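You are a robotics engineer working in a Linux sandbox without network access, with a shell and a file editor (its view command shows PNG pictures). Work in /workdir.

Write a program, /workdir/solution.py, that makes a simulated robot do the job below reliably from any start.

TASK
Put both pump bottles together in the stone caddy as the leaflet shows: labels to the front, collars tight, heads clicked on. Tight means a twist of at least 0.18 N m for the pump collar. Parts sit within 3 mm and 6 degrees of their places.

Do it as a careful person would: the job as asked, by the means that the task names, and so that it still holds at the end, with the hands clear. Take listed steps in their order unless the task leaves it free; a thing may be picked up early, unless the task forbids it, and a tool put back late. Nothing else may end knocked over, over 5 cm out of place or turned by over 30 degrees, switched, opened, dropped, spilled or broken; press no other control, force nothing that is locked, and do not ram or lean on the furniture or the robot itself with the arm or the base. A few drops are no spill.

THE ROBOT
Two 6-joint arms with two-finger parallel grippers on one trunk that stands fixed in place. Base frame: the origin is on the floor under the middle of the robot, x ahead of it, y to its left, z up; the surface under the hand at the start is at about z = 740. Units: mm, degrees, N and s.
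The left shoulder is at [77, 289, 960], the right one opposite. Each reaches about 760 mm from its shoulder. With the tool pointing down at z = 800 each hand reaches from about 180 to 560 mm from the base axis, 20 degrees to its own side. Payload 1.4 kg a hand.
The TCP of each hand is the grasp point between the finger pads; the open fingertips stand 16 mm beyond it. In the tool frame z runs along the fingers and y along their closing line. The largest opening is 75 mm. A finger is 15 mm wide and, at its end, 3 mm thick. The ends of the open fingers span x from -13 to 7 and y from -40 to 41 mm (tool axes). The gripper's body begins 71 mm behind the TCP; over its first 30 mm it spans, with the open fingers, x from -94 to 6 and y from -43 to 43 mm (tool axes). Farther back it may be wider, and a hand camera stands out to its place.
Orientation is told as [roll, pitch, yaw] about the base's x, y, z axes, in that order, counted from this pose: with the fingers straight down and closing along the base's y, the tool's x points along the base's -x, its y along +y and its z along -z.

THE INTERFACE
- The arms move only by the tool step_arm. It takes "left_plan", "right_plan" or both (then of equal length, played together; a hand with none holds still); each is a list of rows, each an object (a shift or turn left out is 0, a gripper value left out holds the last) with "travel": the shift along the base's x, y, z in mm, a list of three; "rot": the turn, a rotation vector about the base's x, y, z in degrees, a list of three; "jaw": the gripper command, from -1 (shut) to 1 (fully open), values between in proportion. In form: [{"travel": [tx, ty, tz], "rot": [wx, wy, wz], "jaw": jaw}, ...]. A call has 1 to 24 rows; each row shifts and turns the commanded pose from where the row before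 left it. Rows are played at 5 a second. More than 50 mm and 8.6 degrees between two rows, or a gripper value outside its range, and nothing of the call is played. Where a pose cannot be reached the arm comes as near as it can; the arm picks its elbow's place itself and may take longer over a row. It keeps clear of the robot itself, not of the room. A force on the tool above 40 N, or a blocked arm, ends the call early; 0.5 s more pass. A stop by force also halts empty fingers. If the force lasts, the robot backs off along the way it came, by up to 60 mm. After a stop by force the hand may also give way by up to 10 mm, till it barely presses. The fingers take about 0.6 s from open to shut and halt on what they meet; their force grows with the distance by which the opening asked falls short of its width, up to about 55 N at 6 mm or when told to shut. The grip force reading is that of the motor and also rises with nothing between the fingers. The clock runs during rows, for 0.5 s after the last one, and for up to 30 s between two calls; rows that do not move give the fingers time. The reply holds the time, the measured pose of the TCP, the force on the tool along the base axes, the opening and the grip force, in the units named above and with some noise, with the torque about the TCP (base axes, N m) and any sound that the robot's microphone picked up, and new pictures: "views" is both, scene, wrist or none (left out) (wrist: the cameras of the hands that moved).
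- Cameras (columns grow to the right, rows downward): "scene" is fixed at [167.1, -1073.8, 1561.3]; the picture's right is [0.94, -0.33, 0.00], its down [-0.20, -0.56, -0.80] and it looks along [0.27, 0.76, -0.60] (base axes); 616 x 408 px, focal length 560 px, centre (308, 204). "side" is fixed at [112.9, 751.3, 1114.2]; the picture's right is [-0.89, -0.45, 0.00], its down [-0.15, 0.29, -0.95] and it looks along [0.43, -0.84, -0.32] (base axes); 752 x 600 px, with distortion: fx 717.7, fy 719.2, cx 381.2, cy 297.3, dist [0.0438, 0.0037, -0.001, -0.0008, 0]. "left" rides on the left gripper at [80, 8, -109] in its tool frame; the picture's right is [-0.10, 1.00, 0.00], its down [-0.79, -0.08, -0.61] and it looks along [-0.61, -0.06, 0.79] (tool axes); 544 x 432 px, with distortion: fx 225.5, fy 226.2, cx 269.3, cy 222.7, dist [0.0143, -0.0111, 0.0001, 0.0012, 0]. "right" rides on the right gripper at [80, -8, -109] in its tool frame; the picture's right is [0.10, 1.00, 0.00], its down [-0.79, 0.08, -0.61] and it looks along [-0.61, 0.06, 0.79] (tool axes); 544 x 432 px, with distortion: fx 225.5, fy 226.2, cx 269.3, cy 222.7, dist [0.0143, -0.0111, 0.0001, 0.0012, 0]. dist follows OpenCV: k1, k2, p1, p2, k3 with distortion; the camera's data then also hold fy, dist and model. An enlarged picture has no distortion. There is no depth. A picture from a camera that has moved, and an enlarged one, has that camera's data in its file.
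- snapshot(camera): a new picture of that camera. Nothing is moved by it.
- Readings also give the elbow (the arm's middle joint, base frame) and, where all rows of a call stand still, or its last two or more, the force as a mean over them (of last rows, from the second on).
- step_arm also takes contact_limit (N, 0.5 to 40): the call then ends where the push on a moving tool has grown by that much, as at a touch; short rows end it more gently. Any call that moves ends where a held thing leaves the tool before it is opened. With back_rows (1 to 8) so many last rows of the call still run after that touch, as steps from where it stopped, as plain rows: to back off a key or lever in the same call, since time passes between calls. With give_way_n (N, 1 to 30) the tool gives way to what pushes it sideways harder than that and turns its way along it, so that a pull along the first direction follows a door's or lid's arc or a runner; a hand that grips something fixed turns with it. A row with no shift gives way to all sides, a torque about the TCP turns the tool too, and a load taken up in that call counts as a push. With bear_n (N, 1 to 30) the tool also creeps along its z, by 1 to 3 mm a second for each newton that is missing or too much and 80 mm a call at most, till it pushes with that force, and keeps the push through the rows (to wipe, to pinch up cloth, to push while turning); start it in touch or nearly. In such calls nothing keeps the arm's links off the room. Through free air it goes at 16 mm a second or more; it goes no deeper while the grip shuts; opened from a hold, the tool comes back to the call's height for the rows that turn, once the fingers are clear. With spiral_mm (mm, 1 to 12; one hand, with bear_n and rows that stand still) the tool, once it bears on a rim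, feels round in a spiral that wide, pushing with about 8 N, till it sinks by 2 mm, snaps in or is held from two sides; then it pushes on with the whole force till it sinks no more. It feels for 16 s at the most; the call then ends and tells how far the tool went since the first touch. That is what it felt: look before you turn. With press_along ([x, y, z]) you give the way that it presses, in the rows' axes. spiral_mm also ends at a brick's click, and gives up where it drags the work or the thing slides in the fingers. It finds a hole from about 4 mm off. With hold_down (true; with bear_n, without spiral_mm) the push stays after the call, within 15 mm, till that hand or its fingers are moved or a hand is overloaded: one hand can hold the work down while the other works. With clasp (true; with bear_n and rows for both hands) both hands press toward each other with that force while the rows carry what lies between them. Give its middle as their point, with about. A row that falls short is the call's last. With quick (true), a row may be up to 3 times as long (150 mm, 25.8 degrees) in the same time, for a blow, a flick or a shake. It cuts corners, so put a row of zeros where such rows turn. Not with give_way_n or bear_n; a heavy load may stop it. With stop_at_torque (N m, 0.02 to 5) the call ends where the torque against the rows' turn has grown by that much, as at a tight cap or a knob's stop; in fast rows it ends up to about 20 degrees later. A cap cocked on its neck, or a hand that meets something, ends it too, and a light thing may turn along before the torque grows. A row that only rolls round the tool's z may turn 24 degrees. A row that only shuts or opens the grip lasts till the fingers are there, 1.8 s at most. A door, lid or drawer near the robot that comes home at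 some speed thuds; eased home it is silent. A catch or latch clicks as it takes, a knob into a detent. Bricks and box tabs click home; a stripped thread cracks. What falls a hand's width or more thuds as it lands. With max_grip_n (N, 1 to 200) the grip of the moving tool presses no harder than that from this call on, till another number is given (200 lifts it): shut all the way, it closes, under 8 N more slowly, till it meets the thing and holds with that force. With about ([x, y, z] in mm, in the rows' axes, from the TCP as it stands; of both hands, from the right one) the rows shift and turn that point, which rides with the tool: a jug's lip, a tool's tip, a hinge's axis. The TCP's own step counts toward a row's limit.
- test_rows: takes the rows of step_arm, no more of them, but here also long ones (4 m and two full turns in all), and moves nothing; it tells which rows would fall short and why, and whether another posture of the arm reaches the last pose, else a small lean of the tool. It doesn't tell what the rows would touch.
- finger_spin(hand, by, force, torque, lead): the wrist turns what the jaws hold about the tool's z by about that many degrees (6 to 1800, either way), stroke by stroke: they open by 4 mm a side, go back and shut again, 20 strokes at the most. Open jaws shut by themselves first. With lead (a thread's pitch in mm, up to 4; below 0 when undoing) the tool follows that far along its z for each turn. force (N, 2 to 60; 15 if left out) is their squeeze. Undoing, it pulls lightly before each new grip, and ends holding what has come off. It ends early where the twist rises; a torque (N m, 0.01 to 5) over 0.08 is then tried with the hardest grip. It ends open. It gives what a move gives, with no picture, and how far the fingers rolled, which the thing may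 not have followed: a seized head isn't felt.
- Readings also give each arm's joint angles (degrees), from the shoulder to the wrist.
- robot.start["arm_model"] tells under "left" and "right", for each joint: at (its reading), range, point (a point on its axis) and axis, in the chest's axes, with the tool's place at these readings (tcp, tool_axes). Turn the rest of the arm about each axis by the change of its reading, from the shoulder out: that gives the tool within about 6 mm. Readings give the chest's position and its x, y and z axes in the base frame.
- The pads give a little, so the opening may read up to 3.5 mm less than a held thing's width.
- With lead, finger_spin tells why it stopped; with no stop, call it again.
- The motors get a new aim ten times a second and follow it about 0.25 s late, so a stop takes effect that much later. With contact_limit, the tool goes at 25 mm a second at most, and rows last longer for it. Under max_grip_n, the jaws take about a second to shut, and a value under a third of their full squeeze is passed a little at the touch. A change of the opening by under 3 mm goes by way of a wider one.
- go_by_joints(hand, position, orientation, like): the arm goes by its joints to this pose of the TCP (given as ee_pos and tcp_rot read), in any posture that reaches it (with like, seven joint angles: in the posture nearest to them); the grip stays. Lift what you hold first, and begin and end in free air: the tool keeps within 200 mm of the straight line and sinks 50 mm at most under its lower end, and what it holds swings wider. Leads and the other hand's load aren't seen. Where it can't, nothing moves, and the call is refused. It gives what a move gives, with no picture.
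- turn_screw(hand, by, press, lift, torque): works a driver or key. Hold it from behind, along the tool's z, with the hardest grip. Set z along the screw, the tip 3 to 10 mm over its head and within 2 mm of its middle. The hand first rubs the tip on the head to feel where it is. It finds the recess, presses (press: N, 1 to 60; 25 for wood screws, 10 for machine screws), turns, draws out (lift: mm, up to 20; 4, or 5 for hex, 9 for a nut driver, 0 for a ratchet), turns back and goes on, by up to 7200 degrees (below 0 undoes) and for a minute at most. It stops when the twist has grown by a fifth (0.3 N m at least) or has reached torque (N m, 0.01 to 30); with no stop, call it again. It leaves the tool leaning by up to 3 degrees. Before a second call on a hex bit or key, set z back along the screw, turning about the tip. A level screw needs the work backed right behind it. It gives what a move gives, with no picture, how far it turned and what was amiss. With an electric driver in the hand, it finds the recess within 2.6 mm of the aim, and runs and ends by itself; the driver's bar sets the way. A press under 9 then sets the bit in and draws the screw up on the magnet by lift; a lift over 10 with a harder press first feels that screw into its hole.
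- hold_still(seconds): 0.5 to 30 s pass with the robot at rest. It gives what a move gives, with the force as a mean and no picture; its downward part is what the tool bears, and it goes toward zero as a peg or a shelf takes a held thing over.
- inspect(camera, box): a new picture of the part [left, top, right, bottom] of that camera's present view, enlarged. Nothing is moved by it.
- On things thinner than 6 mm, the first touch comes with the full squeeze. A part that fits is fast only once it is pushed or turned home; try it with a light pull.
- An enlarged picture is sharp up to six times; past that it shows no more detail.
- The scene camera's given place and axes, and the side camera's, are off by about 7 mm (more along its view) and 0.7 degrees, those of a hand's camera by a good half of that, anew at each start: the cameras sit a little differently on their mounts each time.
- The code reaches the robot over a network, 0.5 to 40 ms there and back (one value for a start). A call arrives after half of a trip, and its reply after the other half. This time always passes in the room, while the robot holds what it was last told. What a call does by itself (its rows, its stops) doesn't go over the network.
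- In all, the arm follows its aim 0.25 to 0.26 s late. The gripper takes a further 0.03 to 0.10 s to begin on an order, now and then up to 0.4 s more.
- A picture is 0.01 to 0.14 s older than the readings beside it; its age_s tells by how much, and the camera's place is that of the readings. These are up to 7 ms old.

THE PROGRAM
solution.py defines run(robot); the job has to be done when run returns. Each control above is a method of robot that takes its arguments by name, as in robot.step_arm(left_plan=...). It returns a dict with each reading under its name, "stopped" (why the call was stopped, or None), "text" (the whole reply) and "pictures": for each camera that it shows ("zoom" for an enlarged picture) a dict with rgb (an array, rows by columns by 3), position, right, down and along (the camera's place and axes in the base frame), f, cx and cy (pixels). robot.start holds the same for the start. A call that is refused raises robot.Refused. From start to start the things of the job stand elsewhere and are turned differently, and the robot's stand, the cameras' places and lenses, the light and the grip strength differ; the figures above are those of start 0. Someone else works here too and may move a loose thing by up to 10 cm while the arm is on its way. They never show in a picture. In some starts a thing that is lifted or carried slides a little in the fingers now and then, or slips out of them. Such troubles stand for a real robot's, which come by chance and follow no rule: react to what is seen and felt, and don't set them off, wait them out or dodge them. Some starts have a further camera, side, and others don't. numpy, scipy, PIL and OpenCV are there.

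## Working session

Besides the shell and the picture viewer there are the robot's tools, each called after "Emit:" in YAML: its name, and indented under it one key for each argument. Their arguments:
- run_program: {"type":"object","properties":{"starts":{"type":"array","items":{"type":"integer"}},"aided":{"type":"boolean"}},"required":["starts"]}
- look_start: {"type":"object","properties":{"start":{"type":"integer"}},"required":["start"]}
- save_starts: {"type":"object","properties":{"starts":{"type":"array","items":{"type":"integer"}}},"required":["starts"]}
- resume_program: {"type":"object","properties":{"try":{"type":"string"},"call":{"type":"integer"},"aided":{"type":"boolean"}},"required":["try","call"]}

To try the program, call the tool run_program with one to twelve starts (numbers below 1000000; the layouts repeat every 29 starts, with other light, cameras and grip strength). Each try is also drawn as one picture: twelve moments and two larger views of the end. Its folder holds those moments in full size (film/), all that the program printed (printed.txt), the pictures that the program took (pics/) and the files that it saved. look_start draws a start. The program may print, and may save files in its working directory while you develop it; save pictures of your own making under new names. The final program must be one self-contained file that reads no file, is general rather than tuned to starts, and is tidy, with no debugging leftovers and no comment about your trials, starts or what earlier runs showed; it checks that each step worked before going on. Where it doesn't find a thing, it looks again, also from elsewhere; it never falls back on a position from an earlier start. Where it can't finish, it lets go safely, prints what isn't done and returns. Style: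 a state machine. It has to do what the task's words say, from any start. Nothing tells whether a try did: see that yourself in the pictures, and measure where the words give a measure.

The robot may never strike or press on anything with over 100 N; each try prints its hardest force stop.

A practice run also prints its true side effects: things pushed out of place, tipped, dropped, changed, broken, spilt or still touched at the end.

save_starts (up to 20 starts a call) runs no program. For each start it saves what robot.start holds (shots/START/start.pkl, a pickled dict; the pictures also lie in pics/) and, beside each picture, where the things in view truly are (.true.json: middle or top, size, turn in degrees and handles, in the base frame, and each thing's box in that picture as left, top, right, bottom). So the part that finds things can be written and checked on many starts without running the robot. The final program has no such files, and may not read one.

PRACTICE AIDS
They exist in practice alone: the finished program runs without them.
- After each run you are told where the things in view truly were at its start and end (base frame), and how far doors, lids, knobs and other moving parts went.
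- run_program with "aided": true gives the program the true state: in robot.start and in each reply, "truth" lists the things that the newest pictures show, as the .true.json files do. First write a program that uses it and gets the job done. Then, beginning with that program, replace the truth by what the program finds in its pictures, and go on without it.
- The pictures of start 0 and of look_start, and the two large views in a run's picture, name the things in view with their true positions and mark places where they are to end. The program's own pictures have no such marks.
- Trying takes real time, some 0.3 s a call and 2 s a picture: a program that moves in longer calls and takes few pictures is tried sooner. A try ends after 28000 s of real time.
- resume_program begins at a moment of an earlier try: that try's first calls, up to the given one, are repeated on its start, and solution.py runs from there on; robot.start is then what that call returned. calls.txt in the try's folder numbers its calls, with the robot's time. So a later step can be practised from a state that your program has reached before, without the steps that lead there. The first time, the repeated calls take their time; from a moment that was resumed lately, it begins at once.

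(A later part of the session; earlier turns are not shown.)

View /workdir/tmp/a.png

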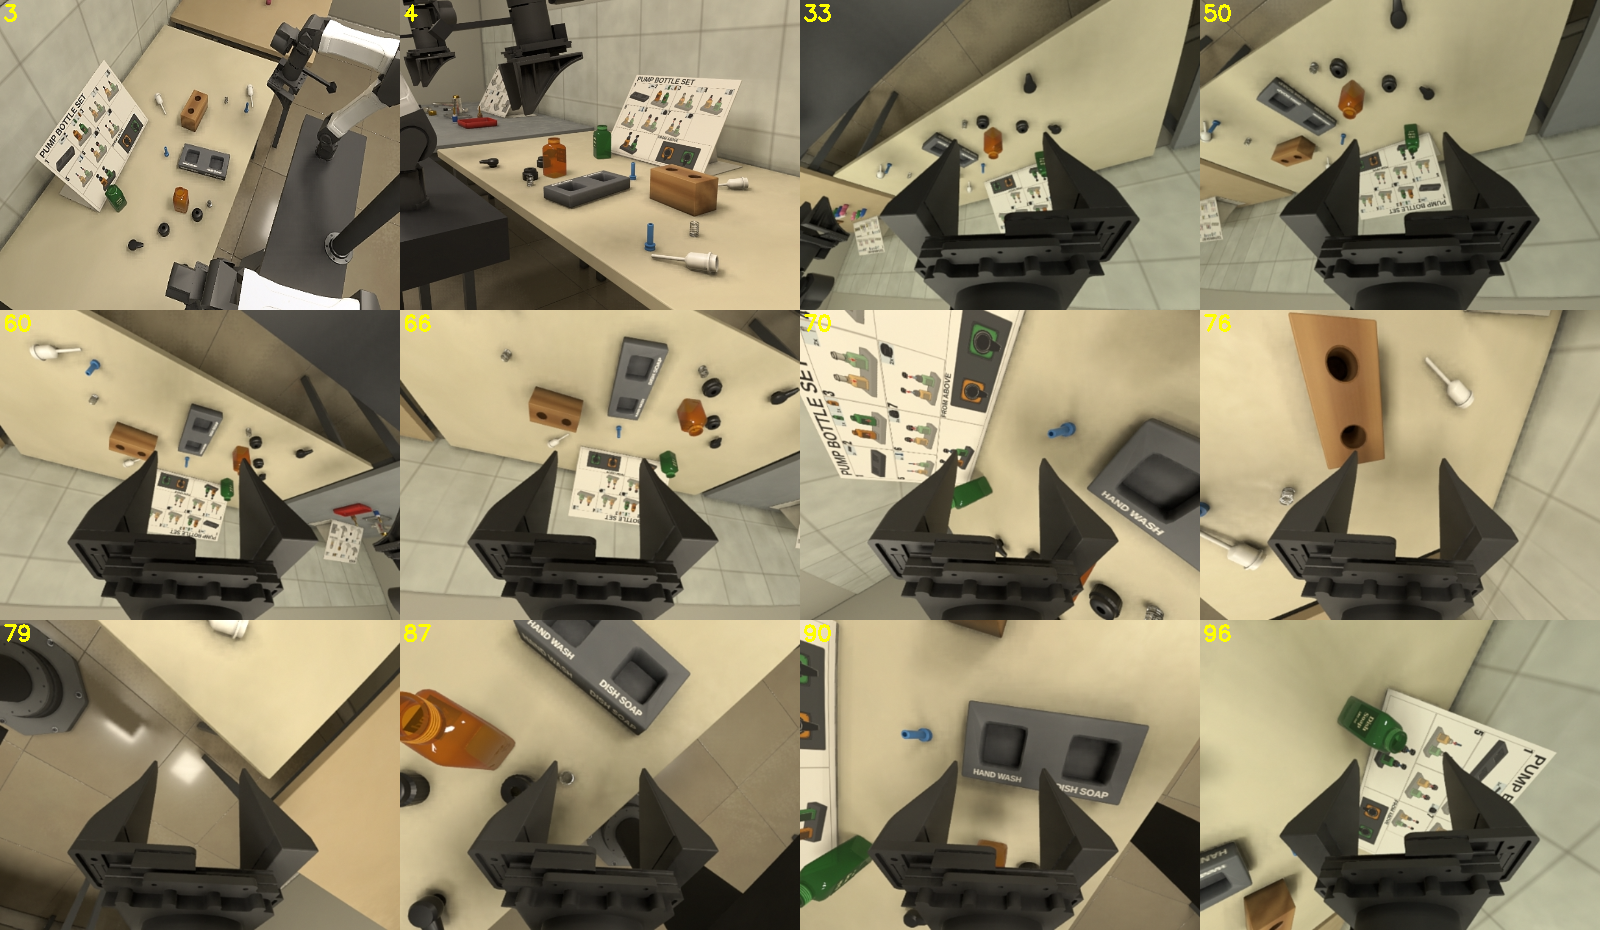

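```bash
cd /workdir && export OMP_NUM_THREADS=1 OPENBLAS_NUM_THREADS=1 && grep -n "blob.*\[ *3[2-7][0-9]\. *-[23][0-9][0-9]\.\]\|barrel at \[ 3[0-9][0-9]" -A0 runs/045_start1019/log.txt | grep -v "^--" | cut -c1-150 | head -30; grep "fit.*barrel" runs/045_start1019/log.txt | cut -c1-100 | head -20; grep -B3 "stand at \[5" runs/045_start1018/log.txt | cut -c1-150 | head;  python -m tmp.snaps 045_start1019 0 110
```

```text
11:[6 t4 c6]        barrel at [ 357.  -273.6  751.8] tilt 84.0 yaw -66.1 TRUE d=[11.   5.4 -1.2] tilt 91 yaw -69.0
46:[20 t4 c10]   blob scene grey [ 327. -320.] 69 []
53:[23 t4 c10]        barrel at [ 347.8 -276.5  751.8] tilt 84.1 yaw -62.9 TRUE d=[ 1.8  2.5 -1.2] tilt 91 yaw -69.0
122:[63 t28 c19]   blob right grey [ 326. -287.] 931 [('barrel', 1893, 83)]
124:[63 t28 c20]        barrel at [ 348.1 -277.9  751.8] tilt 84.0 yaw -70.3 TRUE d=[ 2.1  1.1 -1.2] tilt 91 yaw -69.0
167:[91 t60 c28]   blob side grey [ 327. -283.] 2781 [('barrel', 1236, 83)]
169:[91 t60 c28]        barrel at [ 344.6 -276.9  751.8] tilt 84.0 yaw -62.2 TRUE d=[-1.4  2.1 -1.2] tilt 91 yaw -69.0
202:[96 t60 c33]        barrel at [ 342.1 -275.6  744.8] tilt 47.6 yaw -40.0 TRUE d=[-3.9  3.4 -8.2] tilt 91 yaw -69.0
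337:[166 t157 c61]        barrel at [ 346.2 -277.9  751.8] tilt 84.0 yaw -68.6 TRUE d=[ 0.2  1.1 -1.2] tilt 91 yaw -69.0
493:[202 t210 c82]   blob left grey [ 374. -267.] 432 []
494:[203 t210 c82]   blob left grey [ 330. -356.] 191 []
553:[212 t223 c86]   blob right grey [ 375. -269.] 727 []
[6 t4 c6]   fit 4 scene barrel m0.71 s1.00 x0 step [-1.2 -2.7  0.2  0.2  0.1  0. ] scale 1.5
[23 t4 c10]   fit 18 side barrel m0.78 s1.00 x2 step [-3.9  0.2  3.3  0.4  3.7  0.3] scale 6.0
[34 t4 c11]   fit 29 side barrel m1.00 s1.00 x0 step [ 0.   0.3  1.9 -0.3  0.   0. ] scale 5.3
[38 t17 c12]   fit 31 left barrel m0.32 s1.00 x2 step [ 5.7 -3.7 -4.2  0.2  0.4  0. ] scale 2.3
[52 t21 c15]   fit 43 left barrel m0.92 s1.00 x1 step [ 1.1 -1.2 -0.8  0.1 -0.2  0. ] scale 2.3
[60 t28 c19]   fit 46 right barrel m0.92 s1.00 x2 step [ 0.4 -2.3 -3.5 -0.2  0.  -0.2] scale 2.2
[61 t28 c19]   fit 47 right barrel m0.38 s1.00 x4 step [-0.4 -0.4 -2.7 -0.2 -0.4 -0.1] scale 3.1
[63 t28 c20]   fit 48 right barrel m0.79 s1.00 x0 step [-0.1  0.8  0.8  0.2 -0.   0. ] scale 2.6
[90 t60 c28]   fit 56 side barrel m0.45 s1.00 x4 step [ 2.5  1.2  2.6  0.2  0.2 -0.1] scale 6.7
[91 t60 c28]   fit 57 side barrel m0.79 s1.00 x0 step [ 0.2  0.2  0.1  0.2 -0.1 -0. ] scale 5.8
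[94 t60 c29]   fit 58 scene barrel m0.37 s1.00 x6 step [-2.2 -5.  -0.5  0.3 -0.5 -0.1] scale 2.7
[96 t60 c29]   fit 59 scene barrel m0.56 s1.00 x3 step [-1.2 15.   1.7 14.3  8.4 -0.8] scale 2.7
[96 t60 c30]   fit 60 scene barrel m0.79 s1.00 x2 step [ -1.5  -7.1 -10.3  -7.1   4.8   0.9] scale 2
[96 t60 c30]   fit 61 scene barrel m0.79 s1.00 x6 step [ 23.7 -14.3  -4.9 -14.3 -17.9   1.3] scale 2
[96 t60 c30]   fit 62 scene barrel m0.39 s1.00 x6 step [-20.5  12.   -4.4  14.6  20.3  -0.9] scale 2
[96 t60 c30]   fit 63 scene barrel m0.79 s1.00 x3 step [ 1.7 14.5 -8.3 14.1 -0.1 -0.5] scale 2.7
[96 t60 c30]   fit 64 scene barrel m0.63 s1.00 x2 step [ 14.   -4.9  -8.4  -2.8 -12.4  -0.1] scale 2
[96 t60 c30]   fit 65 scene barrel m0.29 s1.00 x9 step [-22.4  15.2  -3.   15.7  24.7  -0. ] scale 2
[96 t60 c30]   fit 66 scene barrel m0.61 s1.00 x5 step [-12.1  14.6  -5.   16.9  11.6  -2.7] scale 2
[96 t60 c31]   fit 67 scene barrel m0.92 s1.00 x1 step [ 0.4 -4.8 -9.8 -2.3 -0.   3.1] scale 2.7
[63 t40 c24]   blob right grey [ 456. -158.] 4496 [('caddy', 10512, 0), ('head', 1747, 0)]
[64 t40 c24]   blob right warm [543. 224.] 1065 [('amber', 6533, 0), ('stand', 5722, 0)]
[64 t40 c24]   fit 45 right stand m0.67 s0.46 x0 step [-8.6 -0.5  1.4  0.3 -0.2  0.1] scale 2.4
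[64 t40 c24]        stand at [556.3 109.7 778. ] tilt 0.0 yaw 78.7 TRUE d=[-15.7 474.7   0. ] tilt 0 yaw -90.0
```

View /workdir/tmp/a.png

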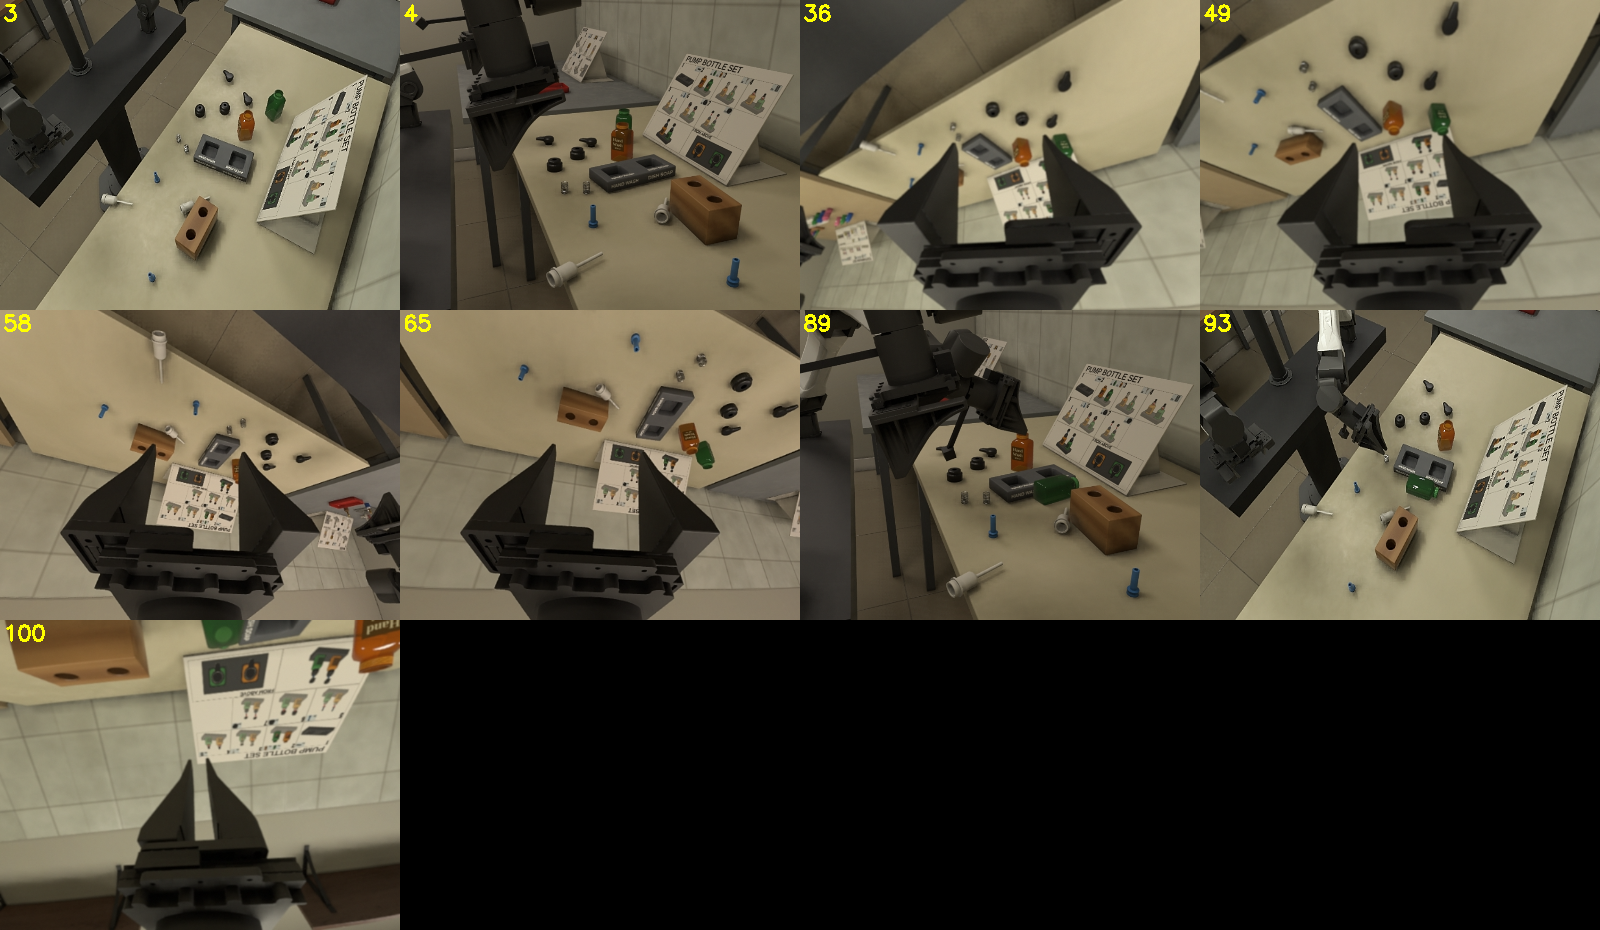

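```bash
cd /workdir && wc -l src/*.py && cat src/60_find.py
```

```text
   112 src/00_head.py
   242 src/10_shapes.py
   269 src/20_vision.py
    98 src/30_arm.py
   251 src/40_belief.py
   137 src/45_scene.py
   329 src/50_rig.py
   392 src/55_plan.py
   302 src/60_find.py
   561 src/70_job.py
  2693 total
# ---------------------------------------------------------------------------- searching

WORK_AREA = np.array([[245.0, -740.0], [900.0, 450.0]])
CELLS = box(range(260, 800, 20), range(-700, 441, 20), [TABLE + 12])
LEAFLET_PLACES = box(range(560, 900, 6), range(-420, 320, 6), [TABLE])
LEAFLET_ATTITUDES = spin(Z, np.arange(-112, -67, 2.0)) @ spin(X, -30)

# The tone of each kind, and the range of its lightness against the table.
LOOKS = {
    "caddy": ("grey", -1.5, -0.25), "stand": ("warm", -2, 0.2), "amber": ("warm", -2, 0.2), "green": ("green", -2.5, 0),
    "barrel": ("grey", -0.35, 1), "spring": ("grey", -0.9, -0.1), "piston": ("blue", -2, 0.2),
    "collar": ("grey", -3, -0.7), "head": ("grey", -3, -0.7),
}
Guess = namedtuple("Guess", "value kind placed toppled")
UNSURE = -0.15  # the evidence of a pixel that tells nothing, between -1 for bare table and 1 for the right tone
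OVERHANG = 24  # the pixels by which a thing may jut out of a picture


def patch(xs, ys, zs):
    """A grid of points, half a millimetre apart, on a face."""
    axes = [np.arange(low, high + 0.1, 0.5) for low, high in (xs, ys, zs)]
    return np.stack(np.meshgrid(*axes, indexing="ij"), -1).squeeze()


# Where a thing is lettered, the normal of that face, and the turns after which its outline is the same.
Lettering = namedtuple("Lettering", "points normal turns")
LETTERING = {"caddy": Lettering(patch((-80, 80), (-41, -33), (31, 31)), UP, (0, 180)),
             **dict.fromkeys(BOTTLES, Lettering(patch((-12, 12), (-25, -25), (46, 71)), (0, -1, 0), (0, 90, 180, 270)))}


def all_fronts(thing):
    return list(LETTERING[thing.kind].turns) if thing.kind in LETTERING else [0]


class Finder:
    """Finds things by their colour against the table, and tells them apart by their outline.

    Unseen is, for each cell of the table, the chance that a thing there has been overlooked.
    """

    def __init__(self, eyes):
        self.eyes, self.rig, self.scene, self.belief = eyes, eyes.rig, eyes.scene, eyes.belief
        self.leaflet = self.scene.enlist("leaflet")
        self.leaflet_votes = np.zeros((len(LEAFLET_ATTITUDES), len(LEAFLET_PLACES)))
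        self.unseen = np.ones(len(CELLS))

    def likeliest(self, lost):
        """Where to look next: a free cell that is little seen, near the other things or where one was lost."""
        def nearness(things):
            return np.max([np.exp(-(norm((CELLS - thing.middle)[:, :2], axis=1) / 170) ** 4) for thing in things], 0)

        across, behind, _ = apply(inv(self.leaflet.pose), CELLS).T
        free = self.scene.distances(np.c_[CELLS, np.full(len(CELLS), 10)], self.scene.obstacles()) > 0
        odds = nearness(self.scene.known()) + (4 * nearness(lost) if lost else 0)
        odds *= self.unseen * free * ((behind < 0) | (abs(across) > 230))
        neighbours = norm(CELLS[:, None] - CELLS, axis=2) < 45
        best = np.argmax(odds * (neighbours @ odds))
        self.unseen[neighbours[best]] /= 2
        return CELLS[best]

    def scan(self, wide):
        """Checks the known things in a wide picture, and looks closely at whatever else is on the table."""
        camera = wide.camera
        ground = wide.on_level(np.indices(wide.smooth.shape[:2]).T.swapaxes(0, 1)[..., ::-1], TABLE + 10)
        scales = wide.f / apply(inv(camera.pose), ground)[..., 2].clip(40)
        area = ((ground[..., :2] > WORK_AREA[0]) & (ground[..., :2] < WORK_AREA[1])).all(-1)
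        table = area & ~self.cover(wide, self.scene.known())
        if table.sum() < 2000:
            return
        cells = wide.project(CELLS)
        self.unseen *= 1 - wide.showing(table * np.minimum(scales, 0.8)).sample(cells[None])[0] * wide.holds(cells, 15)
        tones, light = wide.tones(table)
        coloured = np.any(list(tones.values()), axis=0)
        tones["grey"] |= ~coloured & (morph(light, cv2.MORPH_BLACKHAT, 20 * np.median(scales[table])) > 0.2)
        for tone in ("warm", "green", "blue"):
            rim = morph(tones[tone], cv2.MORPH_DILATE, 7) & tones["grey"]
            tones[tone], tones["grey"] = tones[tone] | rim, tones["grey"] & ~rim
        bare = area & ~morph(coloured | tones["grey"], cv2.MORPH_DILATE, 3) & (light > -0.5)
        unchecked = [thing for thing in self.scene.known(*LOOKS) if thing.parent is None]
        for _ in range(30):
            for thing in [thing for thing in unchecked if self.eyes.doubt(camera, thing) < 5]:
                unchecked.remove(thing)
                self.check(wide, tones, thing)
            cover = self.cover(wide, [thing for thing in self.scene.known() if thing not in unchecked])
            blobs = [(size, tone, blob) for tone, mask in tones.items()
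                     for size, blob in self.blobs(mask & area, bare, cover, scales)]
            if not blobs:
                break
            _, tone, blob = max(blobs, key=lambda each: each[0])
            picture = self.rig.picture(camera, ground[blob], 18)
            guesses = self.guesses(picture, wide, tone, blob, bare & table, cover)[:2] if picture else []
            if not any(self.adopt(picture, guess, unchecked) or self.find_propped(camera, guess) for guess in guesses):
                area &= ~blob
        self.scene.anchor()

    def cover(self, picture, things):
        """The part of the picture that the arms and these things fill."""
        mask = np.zeros(picture.smooth.shape[:2], np.uint8)
        for thing in things:
            mask |= picture.silhouette(thing.shape, thing.pose, 4 + 3 * thing.shape.rough)
        for arm in self.scene.arms:
            own = picture.camera is arm.camera
            for shape, placed in arm.outlines():
                mask |= picture.silhouette(shape, placed, 3 if own else 15)
            for *centre, radius in [] if own else place_balls(inv(picture.camera.pose), arm.balls(arm.joints, arm.gap)):
                if centre[2] > 60:
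                    cv2.circle(mask, picture.pixels(np.array(centre)).astype(int).tolist(),
                               int((radius + 10) * picture.f / centre[2]), 1, -1)
        return mask > 0

    @staticmethod
    def blobs(mask, table, cover, scales):
        """The patches of the mask that have the bulk of a thing and table around them, with their area."""
        _, labels = cv2.connectedComponents(morph(mask & ~cover, cv2.MORPH_CLOSE, 3).astype(np.uint8))
        sizes = np.bincount(labels.ravel(), (scales ** -2.0).ravel())
        thick = cv2.distanceTransform((labels > 0).astype(np.uint8), cv2.DIST_L2, 3) > np.maximum(4.5 * scales, 1.5)
        for label in np.unique(labels[thick]):
            blob = labels == label
            around = morph(blob, cv2.MORPH_DILATE, 9) & ~morph(blob, cv2.MORPH_DILATE, 5)
            shown = around & ~cover
            if sizes[label] < 45000 and (shown & table).sum() > 0.15 * around.sum() + 0.35 * shown.sum():
                yield sizes[label], blob

    def guesses(self, picture, wide, tone, blob, bare, cover):
        """What the patch may be and how it would lie, the best guess first."""
        middle = np.argwhere(blob).mean(0)[::-1]
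        scale = picture.scale_at(wide.on_level(middle, TABLE + 20))
        factor = min(1.0, 1 / scale)
        small = picture.reduced(factor)
        near, bare, cover = (small.adopt(wide, mask) for mask in (blob, bare, cover))
        if not bare.any():
            return []
        tones, light = small.tones(bare)
        unsure = cover | np.any([mask for name, mask in tones.items() if name != tone], axis=0)
        found = []
        for kind, (own_tone, darkest, lightest) in LOOKS.items():
            shape = SHAPES[kind]
            if own_tone != tone:
                continue
            mask = picture.coils(scale).reduced(factor).smooth > 0.5 if kind == "spring" else tones[tone]
            mask = morph(mask, cv2.MORPH_CLOSE, 4)
            evidence = np.where(unsure | (mask & ~morph(near, cv2.MORPH_DILATE, 16)), UNSURE, 2.0 * mask - 1)
            options = []
            for down in RESTS[kind] if self.scene.lost(kind) else RESTS[kind][:1]:
                toppled = down is not RESTS[kind][0]
                for turn in range(0, 360, 10):
                    attitude = spin(Z, turn) @ pose(swing(down, -UP))
                    value, placed = self.match(small, evidence, kind, attitude, wide, middle)
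                    options.append(Guess(value * (0.97 if toppled else 1), kind, placed, toppled))
            best = max(options, key=lambda guess: guess.value)
            inside = small.silhouette(shape, best.placed)
            shown = inside & ~unsure
            filled = best.value > 0.4 * inside.sum() and mask[shown].sum() > 0.65 * shown.sum()
            if filled and darkest < np.median(light[shown]) < lightest:
                found.append(best)
        return sorted(found, key=lambda guess: -guess.value)

    @staticmethod
    def match(picture, evidence, kind, attitude, wide, pixel):
        """Slides a thing over the table, from the ray through a pixel of the wide picture, to the most evidence."""
        shape = SHAPES[kind]
        height = apply(resting(kind, attitude, np.zeros(2)), shape.middle)[2]
        middle = wide.on_level(pixel, height)
        inside = picture.silhouette(shape, resting(kind, attitude, middle))
        outside = morph(inside, cv2.MORPH_DILATE, 7)
        left, top, width, high = cv2.boundingRect(outside.astype(np.uint8))
        if not width:
            return 0.0, resting(kind, attitude, middle)
        template = (1.5 * inside - 0.5 * outside)[top:top + high, left:left + width]
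        padded = np.pad(evidence.astype(np.float32), OVERHANG, constant_values=UNSURE)
        _, value, _, corner = cv2.minMaxLoc(cv2.matchTemplate(padded, template.astype(np.float32), cv2.TM_CCORR))
        pixel = picture.project(middle) + corner - (left, top) - OVERHANG
        return value, resting(kind, attitude, picture.on_level(pixel, height))

    def adopt(self, picture, guess, unchecked):
        """Takes a guess for true if its edges bear it out: as a known thing seen anew, a lost one, or a new one."""
        camera, shape = picture.camera, SHAPES[guess.kind]
        middle = apply(guess.placed, shape.middle)
        carry = carried(inv(shift(*middle)) @ guess.placed)
        slack = math.sqrt(np.trace(self.belief.spread(None, camera)[3:, 3:]))
        spread = carry @ variances((2, 2, 2, slack, slack, 5)) @ carry.T
        along = carry[:, :3] @ (middle - camera.pose[:3, 3]) * (0.01 + 0.015 * slack)
        placed = inv(camera.pose) @ guess.placed
        fit = Fit(picture, shape, placed, spread + np.outer(along, along),
                  self.scene.occlusion(camera, guess.kind, middle, unchecked)).best()
        if fit.match < 0.65 or fit.share < 0.45:
            return False
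        twins = [thing for thing in unchecked if thing.kind == guess.kind
                 and norm(thing.middle - middle) < 10 + 4 * self.eyes.doubt(camera, thing)]
        if (twins or guess.toppled) and fit.match < shape.clear:
            return False
        thing = min(twins or self.scene.lost(guess.kind) or [self.scene.enlist(guess.kind)],
                    key=lambda each: norm(each.middle - middle))
        placed = placed @ screw(fit.step)
        if twins:
            unchecked.remove(thing)
            turn = heading((inv(camera.pose @ placed) @ thing.pose)[:3, X])
            placed = placed @ spin(Z, turn)
        else:
            attitude = spin(Z, rotvec(camera.pose @ placed @ inv(guess.placed))[2]) @ guess.placed
            thing.put(None, resting(guess.kind, attitude, middle), (40, 40, 0.3, 0.3, 0.3, 8))
            thing.trust, thing.fronts = 0, all_fronts(thing)
        self.belief.expect(camera, thing, placed, (1.5, 1.5, 0.03 * norm(placed[:3, 3]), 90, 90, 90),
                           pose(swing(UP, inv(placed)[:3, 3] - shape.middle), shape.middle))
        thing.trust = min(thing.trust + 1, FULL_TRUST)
        if self.eyes.sight(picture, thing):
            self.read_front(picture, thing)
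        if fit.match < shape.clear:
            thing.unsettle((0.08 * shape.radius, 0.08 * shape.radius, 0, 0, 0, 3))
        return True

    def find_propped(self, camera, guess):
        """Seeks a long thing that is lost in all attitudes near that of the guess, as it may lean on something."""
        lost = self.scene.lost(guess.kind)
        if not (lost and guess.kind in self.scene.missing() and guess.kind in BOTTLES + ("barrel", "piston")):
            return False
        thing, middle = lost[0], apply(guess.placed, lost[0].shape.middle)
        picture = self.rig.picture(camera, apply(guess.placed, thing.shape.points), 25)

        def match(turn):
            thing.put(None, pose(rot(turn), middle) @ shift(*-middle) @ guess.placed, np.full(6, 10))
            fit = self.eyes.trial(picture, thing)
            return fit.match * (fit.share > 0.5)

        if picture and match(max(box(*[(-25, 0, 25)] * 3), key=match)) > 0.82 and self.eyes.sight(picture, thing):
            thing.trust, thing.fronts = 1, all_fronts(thing)
        return thing.trust > 0

    def check(self, wide, tones, thing):
        """Looks closely at a thing unless it is well known and its colour still shows where it should."""
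        shown = wide.silhouette(thing.shape, thing.pose) & ~self.cover(wide, set(self.scene.known()) - {thing})
        if shown.sum() < 25:
            return
        if thing.trust >= FULL_TRUST and thing.is_read and tones[LOOKS[thing.kind][0]][shown].mean() > 0.5:
            return
        picture = self.eyes.close_up(wide.camera, [thing], 0.4)
        seen = picture and self.eyes.sight(picture, thing)
        if seen:
            thing.trust = min(thing.trust + 1, FULL_TRUST)
            self.read_front(picture, thing)
        elif seen is False:
            thing.trust -= 1 if tones[LOOKS[thing.kind][0]][shown].mean() > 0.15 else FULL_TRUST

    def read_front(self, picture, thing):
        """Narrows down which side of the thing is lettered, and turns its frame to match."""
        for turn in list(thing.fronts):
            if thing.is_read:
                break
            lettered = self.is_lettered(picture, thing, turn)
            if lettered:
                thing.fronts = [turn]
            elif lettered is False:
                thing.fronts.remove(turn)
        if thing.is_read:
            thing.turn_frame(thing.fronts.pop())
            thing.fronts = [0]

    def is_misread(self, cameras, bottle):
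        """Whether new pictures show a label on another side of the bottle, or its front blank."""
        pictures = filter(None, (self.eyes.close_up(camera, [bottle]) for camera in cameras))
        seen = {(turn == 0, self.is_lettered(picture, bottle, turn))
                for picture in pictures for turn in LETTERING[bottle.kind].turns}
        return (True, True) not in seen and ((True, False) in seen or (False, True) in seen)

    def is_lettered(self, picture, thing, turn):
        """True if the side at this turn shows pale strokes, False if it shows bare tinted glass, else None."""
        lettering = LETTERING[thing.kind]
        placed = inv(picture.camera.pose) @ thing.pose @ spin(Z, turn)
        local = apply(placed, lettering.points)
        pixels, few = picture.pixels(local), local[::8, ::8].reshape(-1, 3)
        hidden = self.scene.occlusion(picture.camera, thing.kind, thing.middle, [thing])
        if angle(-few.mean(0), placed[:3, :3] @ lettering.normal) > 75 or picture.scale_at(thing.middle) < 1.2 \
                or not picture.holds(pixels).all() or hidden(few).mean() > 0.1:
            return None
        logs = np.log(picture.sample(pixels) + BLACK_LEVEL)
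        tint = np.ptp(logs, axis=2)
        strokes = ((morph(logs.min(2), cv2.MORPH_TOPHAT, 11) > 0.15) & (tint < 0.7)).mean()
        if strokes < 0.03 and np.median(tint) > 0.25 and thing.kind in BOTTLES:
            return False
        return True if strokes > 0.16 else None

    def place_leaflet(self, wide):
        """Votes for the places where the leaflet's outline would have edges on it and print within."""
        steps = np.linspace(0.03, 0.97, 16)
        sides = [(np.c_[420 * steps - 210, 0 * steps, 0 * steps + z], (0, 0, way)) for z, way in ((9, -1), (307, 1))]
        sides += [(np.c_[0 * steps + 210 * way, 0 * steps, 307 * steps], (way, 0, 0)) for way in (-1, 1)]
        inner, outer = (np.vstack([points + step * np.array(way) for points, way in sides]) for step in (-7, 7))
        face = box(range(-180, 181, 45), [0], range(40, 281, 40))
        light = np.log(wide.smooth[..., 2] + BLACK_LEVEL)
        printed = cv2.blur((morph(light, cv2.MORPH_BLACKHAT, 7) > 0.15).astype(np.float32), (15, 15))
        shown = 1 - self.cover(wide, self.scene.known(*LOOKS)).astype(np.float32)
        layers = wide.showing(cv2.merge([morph(light, cv2.MORPH_CLOSE, 3), np.minimum(10 * printed, 1), shown]))
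        for attitude, votes in zip(LEAFLET_ATTITUDES, self.leaflet_votes):
            pixels = [wide.project(LEAFLET_PLACES[:, None] + apply(attitude, each)) for each in (inner, outer, face)]
            within, without, sheet = (layers.sample(each) * wide.holds(each)[..., None] for each in pixels)
            step = (within - without)[..., 0]
            edges = np.clip(np.maximum(step, -0.3 * step) / 0.15, 0, 1) * within[..., 2] * without[..., 2]
            votes += (edges.mean(1) * (sheet[..., 1] * sheet[..., 2]).mean(1)) ** 2
        turn, place = np.unravel_index(self.leaflet_votes.argmax(), self.leaflet_votes.shape)
        self.leaflet.local, self.leaflet.trust = shift(*LEAFLET_PLACES[place]) @ LEAFLET_ATTITUDES[turn], FULL_TRUST
```

```bash
cd /workdir && cat src/45_scene.py && cat src/40_belief.py
```

```text
# ---------------------------------------------------------------------------- the scene

BOTTLES = ("amber", "green")
PUMP_PARTS = ("barrel", "spring", "piston", "collar", "head")
DARK_KINDS = ("caddy", "collar", "head")
KIT = Counter(("leaflet", "caddy", "stand") + BOTTLES + 2 * PUMP_PARTS)
TRUNK = (np.eye(4), [Block(160, 500, 0, 0, 850)])
FINISHED_BOTTLE = BOTTLE_BLOCKS + [post(21, 96, 170)]
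POCKET_FLOOR = 8.0
FULL_TRUST = 3


class Scene:
    """The arms, the cameras and the things, with what hides or blocks what."""

    def __init__(self, start):
        self.belief = belief = Belief()
        self.arms = [Arm(belief, name, start) for name in HANDS]
        self.fixed_cameras = [Camera(belief, None, camera_pose(data), (6, 6, 12, 0.6, 0.6, 0.6), name, data)
                              for name, data in start["pictures"].items() if name in ("scene", "side")]
        self.things, self.stand_home = [], None
        self.pockets = {side: Frame(belief, None, shift(x=POCKET_X[side], z=POCKET_FLOOR), np.zeros(6))
                        for side in BOTTLES}

    def enlist(self, kind):
        self.things.append(Thing(self.belief, kind))
        return self.things[-1]

    def anchor(self):
        """Ties the pockets to the caddy, and notes where the stand belongs once it is found."""
        for pocket in self.pockets.values():
            pocket.parent = self.best("caddy") or pocket.parent
        stand = self.best("stand")
        if stand and stand.trust > 1 and not self.stand_home:
            self.stand_home = Frame(self.belief, stand, np.eye(4), np.zeros(6))
            self.stand_home.attach(None)

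    def known(self, *kinds):
        """The things whose place is known, the most trusted first."""
        return sorted((thing for thing in self.things if thing.trust > 0 and (thing.kind in kinds or not kinds)),
                      key=lambda thing: -thing.trust)

    def best(self, kind):
        return next(iter(self.known(kind)), None)

    def unread(self):
        """The upright things whose lettered side is not yet known."""
        return [thing for thing in self.known()
                if not thing.is_read and thing.pose[Z, Z] > 0.9 and thing is self.best(thing.kind)]

    def loose(self, *kinds):
        return [thing for thing in self.known(*kinds or ("stand",) + BOTTLES + PUMP_PARTS) if thing.parent is None]

    def lost(self, *kinds):
        return [thing for thing in self.things if thing.trust <= 0 and thing.kind in kinds]

    def missing(self):
        return KIT - Counter(thing.kind for thing in self.known())

    def stand_turn(self, placed):
        """How far the long axis of the stand, in this pose, is turned from the way it belongs."""
        turn = angle(placed[:3, X], (self.stand_home or self.best("stand")).pose[:3, X])
        return min(turn, 180 - turn)

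    def stand_goal(self):
        """The pose to which the stand has to go back; None if it is there."""
        stand = self.best("stand")
        if not (stand and self.stand_home):
            return None
        home = self.stand_home.pose
        home = home @ spin(Z, 180 * (angle(home[:3, X], stand.pose[:3, X]) > 90))
        return home if norm(unscrew(inv(home) @ stand.pose)) > 22 else None

    def other(self, arm):
        return self.arms[arm is self.arms[0]]

    def occlusion(self, camera, kind, place, ignore):
        """A test of which points of a thing at this place, given in the camera's frame, cannot be made out.

        The outline of a dark thing is lost in front of other dark things as well as behind them.
        """
        back = inv(camera.pose)
        middle = apply(back, place)
        dark = kind in DARK_KINDS
        covers = [(other.shape, other.pose, 1.0, dark and other.kind in DARK_KINDS)
                  for other in self.known() if other not in ignore]
        balls = np.zeros((0, 4))
        for arm in self.arms:
            covers += [(shape, placed, 1.0 if camera is arm.camera else 3.0, dark) for shape, placed in arm.outlines()]
            if camera is not arm.camera:
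                covers.append((CAMERA_SHAPE, arm.tool.pose, 0.0, dark))
                balls = np.vstack([balls, place_balls(back, arm.link_balls(arm.joints))])
        near = []
        for shape, placed, grow, behind in covers:
            centre = apply(back @ placed, shape.middle)
            size = sum(math.asin(min(1, radius / norm(place))) for radius, place
                       in ((shape.radius, centre), (SHAPES[kind].radius + 20, middle)))
            if angle(centre, middle) * DEG < size:
                near.append((shape, inv(back @ placed), grow, 3 * behind))

        def hidden(points, outer=True):
            reach = np.clip(points @ balls[:, :3].T / (points * points).sum(1, keepdims=True), 0, 1)
            result = (norm(reach[..., None] * points[:, None] - balls[:, :3], axis=2) < balls[:, 3]).any(1)
            for shape, into, grow, beyond in near:
                result |= shape.hides(into[:3, 3], apply(into, (1 + beyond * outer) * points), grow)
            return result

        return hidden

    def obstacles(self, ignore=()):
        return [TRUNK] + [(thing.pose, thing.blocks) for thing in self.known() if thing not in ignore]

    def lasting(self):
        """The obstacles that are there to stay, now or later."""
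        reserved = [(pocket, FINISHED_BOTTLE) for pocket in self.pockets.values()]
        reserved += [(thing, thing.blocks) for thing in self.known("leaflet", "caddy")]
        reserved.append((self.stand_home, BLOCKS["stand"]))
        return [TRUNK] + [(frame.pose, blocks) for frame, blocks in reserved if frame]

    @staticmethod
    def distances(balls, obstacles, table=TABLE):
        """The distance of each ball to the table or the nearest obstacle, as far as that is under 40 mm."""
        flat = balls.reshape(-1, 4)
        points, radii = np.ascontiguousarray(flat[:, :3]), flat[:, 3]
        room = points[:, 2] - table - radii
        squares = (points * points).sum(1)
        for placed, blocks in obstacles:
            size = max(norm([b.half_x, b.half_y + abs(b.y), max(b.top, -b.foot)]) for b in blocks)
            origin = placed[:3, 3]
            near = np.flatnonzero(squares - 2 * points @ origin + origin @ origin < (size + 40 + radii) ** 2)
            if len(near):
                local = apply(inv(placed), points[near])
                for block in blocks:
                    room[near] = np.minimum(room[near], block_distance(local, block) - radii[near])
        return room.reshape(balls.shape[:-1])


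# ---------------------------------------------------------------------------- belief

WOBBLE = np.array([0.8, 0.8, 0.8, 0.25, 0.25, 0.25])
WOBBLE_RANGE = 50.0


def variances(spread):
    return np.diag(np.square(np.asarray(spread, float)))


class Belief:
    """An error-state Kalman filter over a tree of frames."""

    def __init__(self):
        self.frames, self.covariance = [], np.zeros((0, 0))

    def enrol(self, frame, spread):
        first = len(self.covariance)
        self.frames.append(frame)
        self.covariance = np.pad(self.covariance, (0, 6))
        self.covariance[first:, first:] = variances(spread)
        return slice(first, first + 6)

    def between(self, origin, frame):
        """The pose of a frame seen from another (None is the room), and its slopes by the state."""
        if origin is None:
            return frame.pose, frame.slopes()
        placed = inv(origin.pose) @ frame.pose
        return placed, frame.slopes() - carried(placed) @ origin.slopes()

    def spread(self, origin, frame):
        slopes = self.between(origin, frame)[1]
        return slopes @ self.covariance @ slopes.T

    def absorb(self, origin, frame, step, information, floor):
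        """Takes in a best estimate of the pose between two frames, made with a prior widened by the floor."""
        placed, slopes = self.between(origin, frame)
        shared = self.covariance @ slopes.T
        spread = slopes @ shared
        loose = inv(spread + floor)
        aim = placed @ screw(spread @ loose @ step)
        for _ in range(3):
            change = shared @ loose @ step
            for other in self.frames:
                other.nudge(change[other.block])
            step = unscrew(inv(frame.pose) @ origin.pose @ aim)
        self.covariance -= shared @ information @ inv(np.eye(6) + (spread + floor) @ information) @ shared.T
        self.covariance = (self.covariance + self.covariance.T) / 2

    def expect(self, origin, frame, placed, spread, pivot=np.eye(4)):
        """Takes in that a frame must have about this pose in another, with a spread at the pivot in it."""
        floor = 1e-4 * np.eye(6)
        information = carried(pivot).T @ inv(variances(spread)) @ carried(pivot)
        miss = unscrew(inv(frame.pose) @ origin.pose @ placed)
        step = np.linalg.solve(information + inv(self.spread(origin, frame) + floor), information @ miss)
        self.absorb(origin, frame, step, information, floor)


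class Frame:
    """A pose in a parent frame (None is the room) that is known within some spread."""

    def __init__(self, belief, parent, local, spread):
        self.belief, self.parent, self.local = belief, parent, local
        self.block = belief.enrol(self, spread)

    @property
    def pose(self):
        return self.parent.pose @ self.local if self.parent else self.local

    def own_slopes(self):
        return np.eye(6)

    def slopes(self):
        """The step of this frame, in its own axes, per unit of each state."""
        slopes = np.zeros((6, len(self.belief.covariance)))
        slopes[:, self.block] = self.own_slopes()
        return slopes + carried(self.local) @ self.parent.slopes() if self.parent else slopes

    def nudge(self, step):
        self.local = self.local @ screw(step)

    def loosen(self, spread, axes=None):
        """Adds doubt, in the frame's own axes or along and about those of the given pose."""
        carry = np.eye(6) if axes is None else carried(inv(axes) @ self.pose)
        self.belief.covariance[self.block, self.block] += carry @ variances(spread) @ carry.T

    def fade(self, keep):
        self.belief.covariance[self.block] *= keep
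        self.belief.covariance[:, self.block] *= keep

    def attach(self, parent):
        """From now on the frame rides on this parent, from where it is."""
        self.local, slopes = self.belief.between(parent, self)
        self.parent = parent
        covariance = self.belief.covariance
        covariance[self.block] = slopes @ covariance
        covariance[:, self.block] = covariance @ slopes.T


class Linkage(Frame):
    """The chain of joints from shoulder to tool; its states are the errors of the joint readings."""

    def __init__(self, belief, parent, joints):
        self.joints, self.offsets = joints, np.zeros(6)
        super().__init__(belief, parent, forward(joints), (0.8, 0.8, 1.2, 2.2, 2.2, 2.2))

    def own_slopes(self):
        steps = inv(self.local) @ forward(self.joints + self.offsets + 0.1 * np.eye(6))
        return 10 * np.c_[steps[:, :3, 3], rotvec(steps)].T

    def nudge(self, step):
        self.offsets = self.offsets + step
        self.bend(self.joints)

    def bend(self, joints):
        self.joints, self.local = joints, forward(joints + self.offsets)


class Camera(Frame):
    def __init__(self, belief, parent, local, spread, name, data):
        super().__init__(belief, parent, local, spread)
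        self.name, self.f, self.centre = name, data["f"], np.array([data["cx"], data["cy"]])
        self.size = np.array(np.shape(data["rgb"])[1::-1])


class Arm:
    """An arm as its motors read it, and where its tool and its camera are believed to be."""

    def __init__(self, belief, name, start):
        self.name, self.gap, self.held, self.squeezing = name, start[name + "_finger_gap"], None, False
        self.shoulder = shift(*SHOULDER[name])
        self.rest = np.array([10.0 * SIDE[name], -20, 115, 75, 0, 0])
        read, picture = self.reading(start), start["pictures"][name]
        self.mount = inv(read) @ camera_pose(picture)
        self.base = Frame(belief, None, self.shoulder, (6, 6, 6, 0.8, 0.8, 0.8))
        self.linkage = Linkage(belief, self.base, inverse(inv(self.shoulder) @ read))
        self.wobble = Frame(belief, self.linkage, np.eye(4), WOBBLE)
        self.tool = Frame(belief, self.wobble, np.eye(4), (2, 2, 2, 0.6, 0.6, 0.6))
        self.camera = Camera(belief, self.tool, self.mount, (3.5, 3.5, 4.5, 0.35, 0.35, 0.35), name, picture)
        self.aim = self.joints

    @property
    def joints(self):
        return self.linkage.joints

    def reading(self, reply):
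        turn = Rotation.from_euler("xyz", reply[self.name + "_tcp_rot"], degrees=True).as_matrix()
        return pose(turn, reply[self.name + "_ee_pos"]) @ TOOL_DOWN

    def follow(self, read):
        """Takes a new reading of the tool; what was learnt about the old posture alone fades."""
        joints = inverse(inv(self.shoulder) @ read)
        keep = math.exp(-norm(joints - self.joints) / WOBBLE_RANGE)
        self.linkage.bend(joints)
        self.wobble.local = screw(keep * unscrew(self.wobble.local))
        self.wobble.fade(keep)
        self.wobble.loosen(WOBBLE * math.sqrt(1 - keep * keep))

    def tool_at(self, joints):
        return self.base.pose @ forward(joints + self.linkage.offsets) @ (self.wobble.local @ self.tool.local)

    def joints_for(self, tools):
        return inverse(inv(self.base.pose) @ tools @ inv(self.wobble.local @ self.tool.local)) - self.linkage.offsets

    def leeway(self, joints):
        """Degrees left to the nearest joint limit; a nearly straight elbow counts by the reach that is left.

        A wrist that is bent more than it reads meets its stop early, the more so the straighter the elbow.
        """
        bend = np.maximum(joints[..., 2] - FOREARM_BEND, 1)
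        wrist = WRIST_STOP - joints[..., 3] - self.linkage.offsets[3] * (0.5 + 32 / bend)
        reach = np.minimum(0.0196 * bend ** 2 - 1, 0.44 * bend)
        return np.min([np.minimum(joints - LOWEST, HIGHEST - joints).min(-1), wrist, reach], axis=0)

    def lag(self):
        """How far the tool is from where it is aimed."""
        return norm((forward(self.joints) - forward(self.aim))[:3, 3])

    def outlines(self):
        """The shapes of the hand with their poses."""
        tool = self.tool.pose
        fingers = [(shape, tool @ shift(y=side * self.gap / 2)) for side, shape in FINGER_SHAPES.items()]
        return [(GRIPPER_SHAPE, tool), *fingers]

    def berth(self, joints):
        """The room round the hand that the robot does not let its other arm enter, as an obstacle."""
        return self.tool_at(joints), [post(105, -235, 80)]

    def link_balls(self, joints):
        chain = links(joints + self.linkage.offsets)
        return np.concatenate([place_balls(self.base.pose @ link, balls) for link, balls in zip(chain, LINK_BALLS)], -2)

    def balls(self, joints, gap, cargo=None):
        balls = hand_balls(round(gap))
        if cargo:
            balls = np.vstack([balls, place_balls(cargo.local, cargo.balls)])
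        return np.concatenate([place_balls(self.tool_at(joints), balls), self.link_balls(joints)], -2)


class Thing(Frame):
    """A thing of the job. Its origin is at its foot, z is its axis and -y its front.

    trust counts the looks that found it against those that did not. fronts are the turns about its axis
    at which its lettered side may yet be.
    """

    def __init__(self, belief, kind):
        super().__init__(belief, None, np.eye(4), np.zeros(6))
        self.kind, self.shape, self.blocks = kind, SHAPES[kind], BLOCKS[kind]
        self.trust, self.fronts = 0, [0]
        balls = []
        for block in self.blocks:
            half = min(block.half_x, block.half_y)
            radius = block.corner + math.hypot(half - block.corner, block.half_y - block.corner)
            levels = np.linspace(block.foot, block.top, 3 + int((block.top - block.foot) / max(radius, 10)))
            along = np.linspace(half - block.half_x, block.half_x - half, round(block.half_x / half))
            balls += [(x, block.y, z, radius) for z in levels[1:-1] for x in along]
        self.balls = np.array(balls)

    @property
    def middle(self):
        return apply(self.pose, self.shape.middle)

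    @property
    def is_read(self):
        return len(self.fronts) == 1

    def put(self, parent, local, spread):
        """Forgets where the thing was. The spread is along and about the room's axes, at its middle."""
        self.parent, self.local = parent, local
        self.fade(0)
        self.unsettle(spread)

    def settled(self):
        """The way of resting that is nearest to the present attitude, and the attitude that goes with it."""
        rolls = spin(Z, np.arange(0, 360, ROLL_STEPS.get(self.kind, 1)))
        downs = apply(pose(self.pose) @ rolls, unit(RESTS[self.kind]))
        roll, way = np.unravel_index(downs[..., 2].argmin(), downs.shape[:2])
        return RESTS[self.kind][way], pose(swing(downs[roll, way], -UP) @ self.pose[:3, :3])

    def turn_frame(self, degrees):
        """Turns the frame about the axis without moving the thing."""
        carry, covariance = carried(spin(Z, degrees)), self.belief.covariance
        self.local = self.local @ spin(Z, degrees)
        covariance[self.block] = carry @ covariance[self.block]
        covariance[:, self.block] = covariance[:, self.block] @ carry.T

    def unsettle(self, spread):
        self.loosen(spread, shift(*self.middle))
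```

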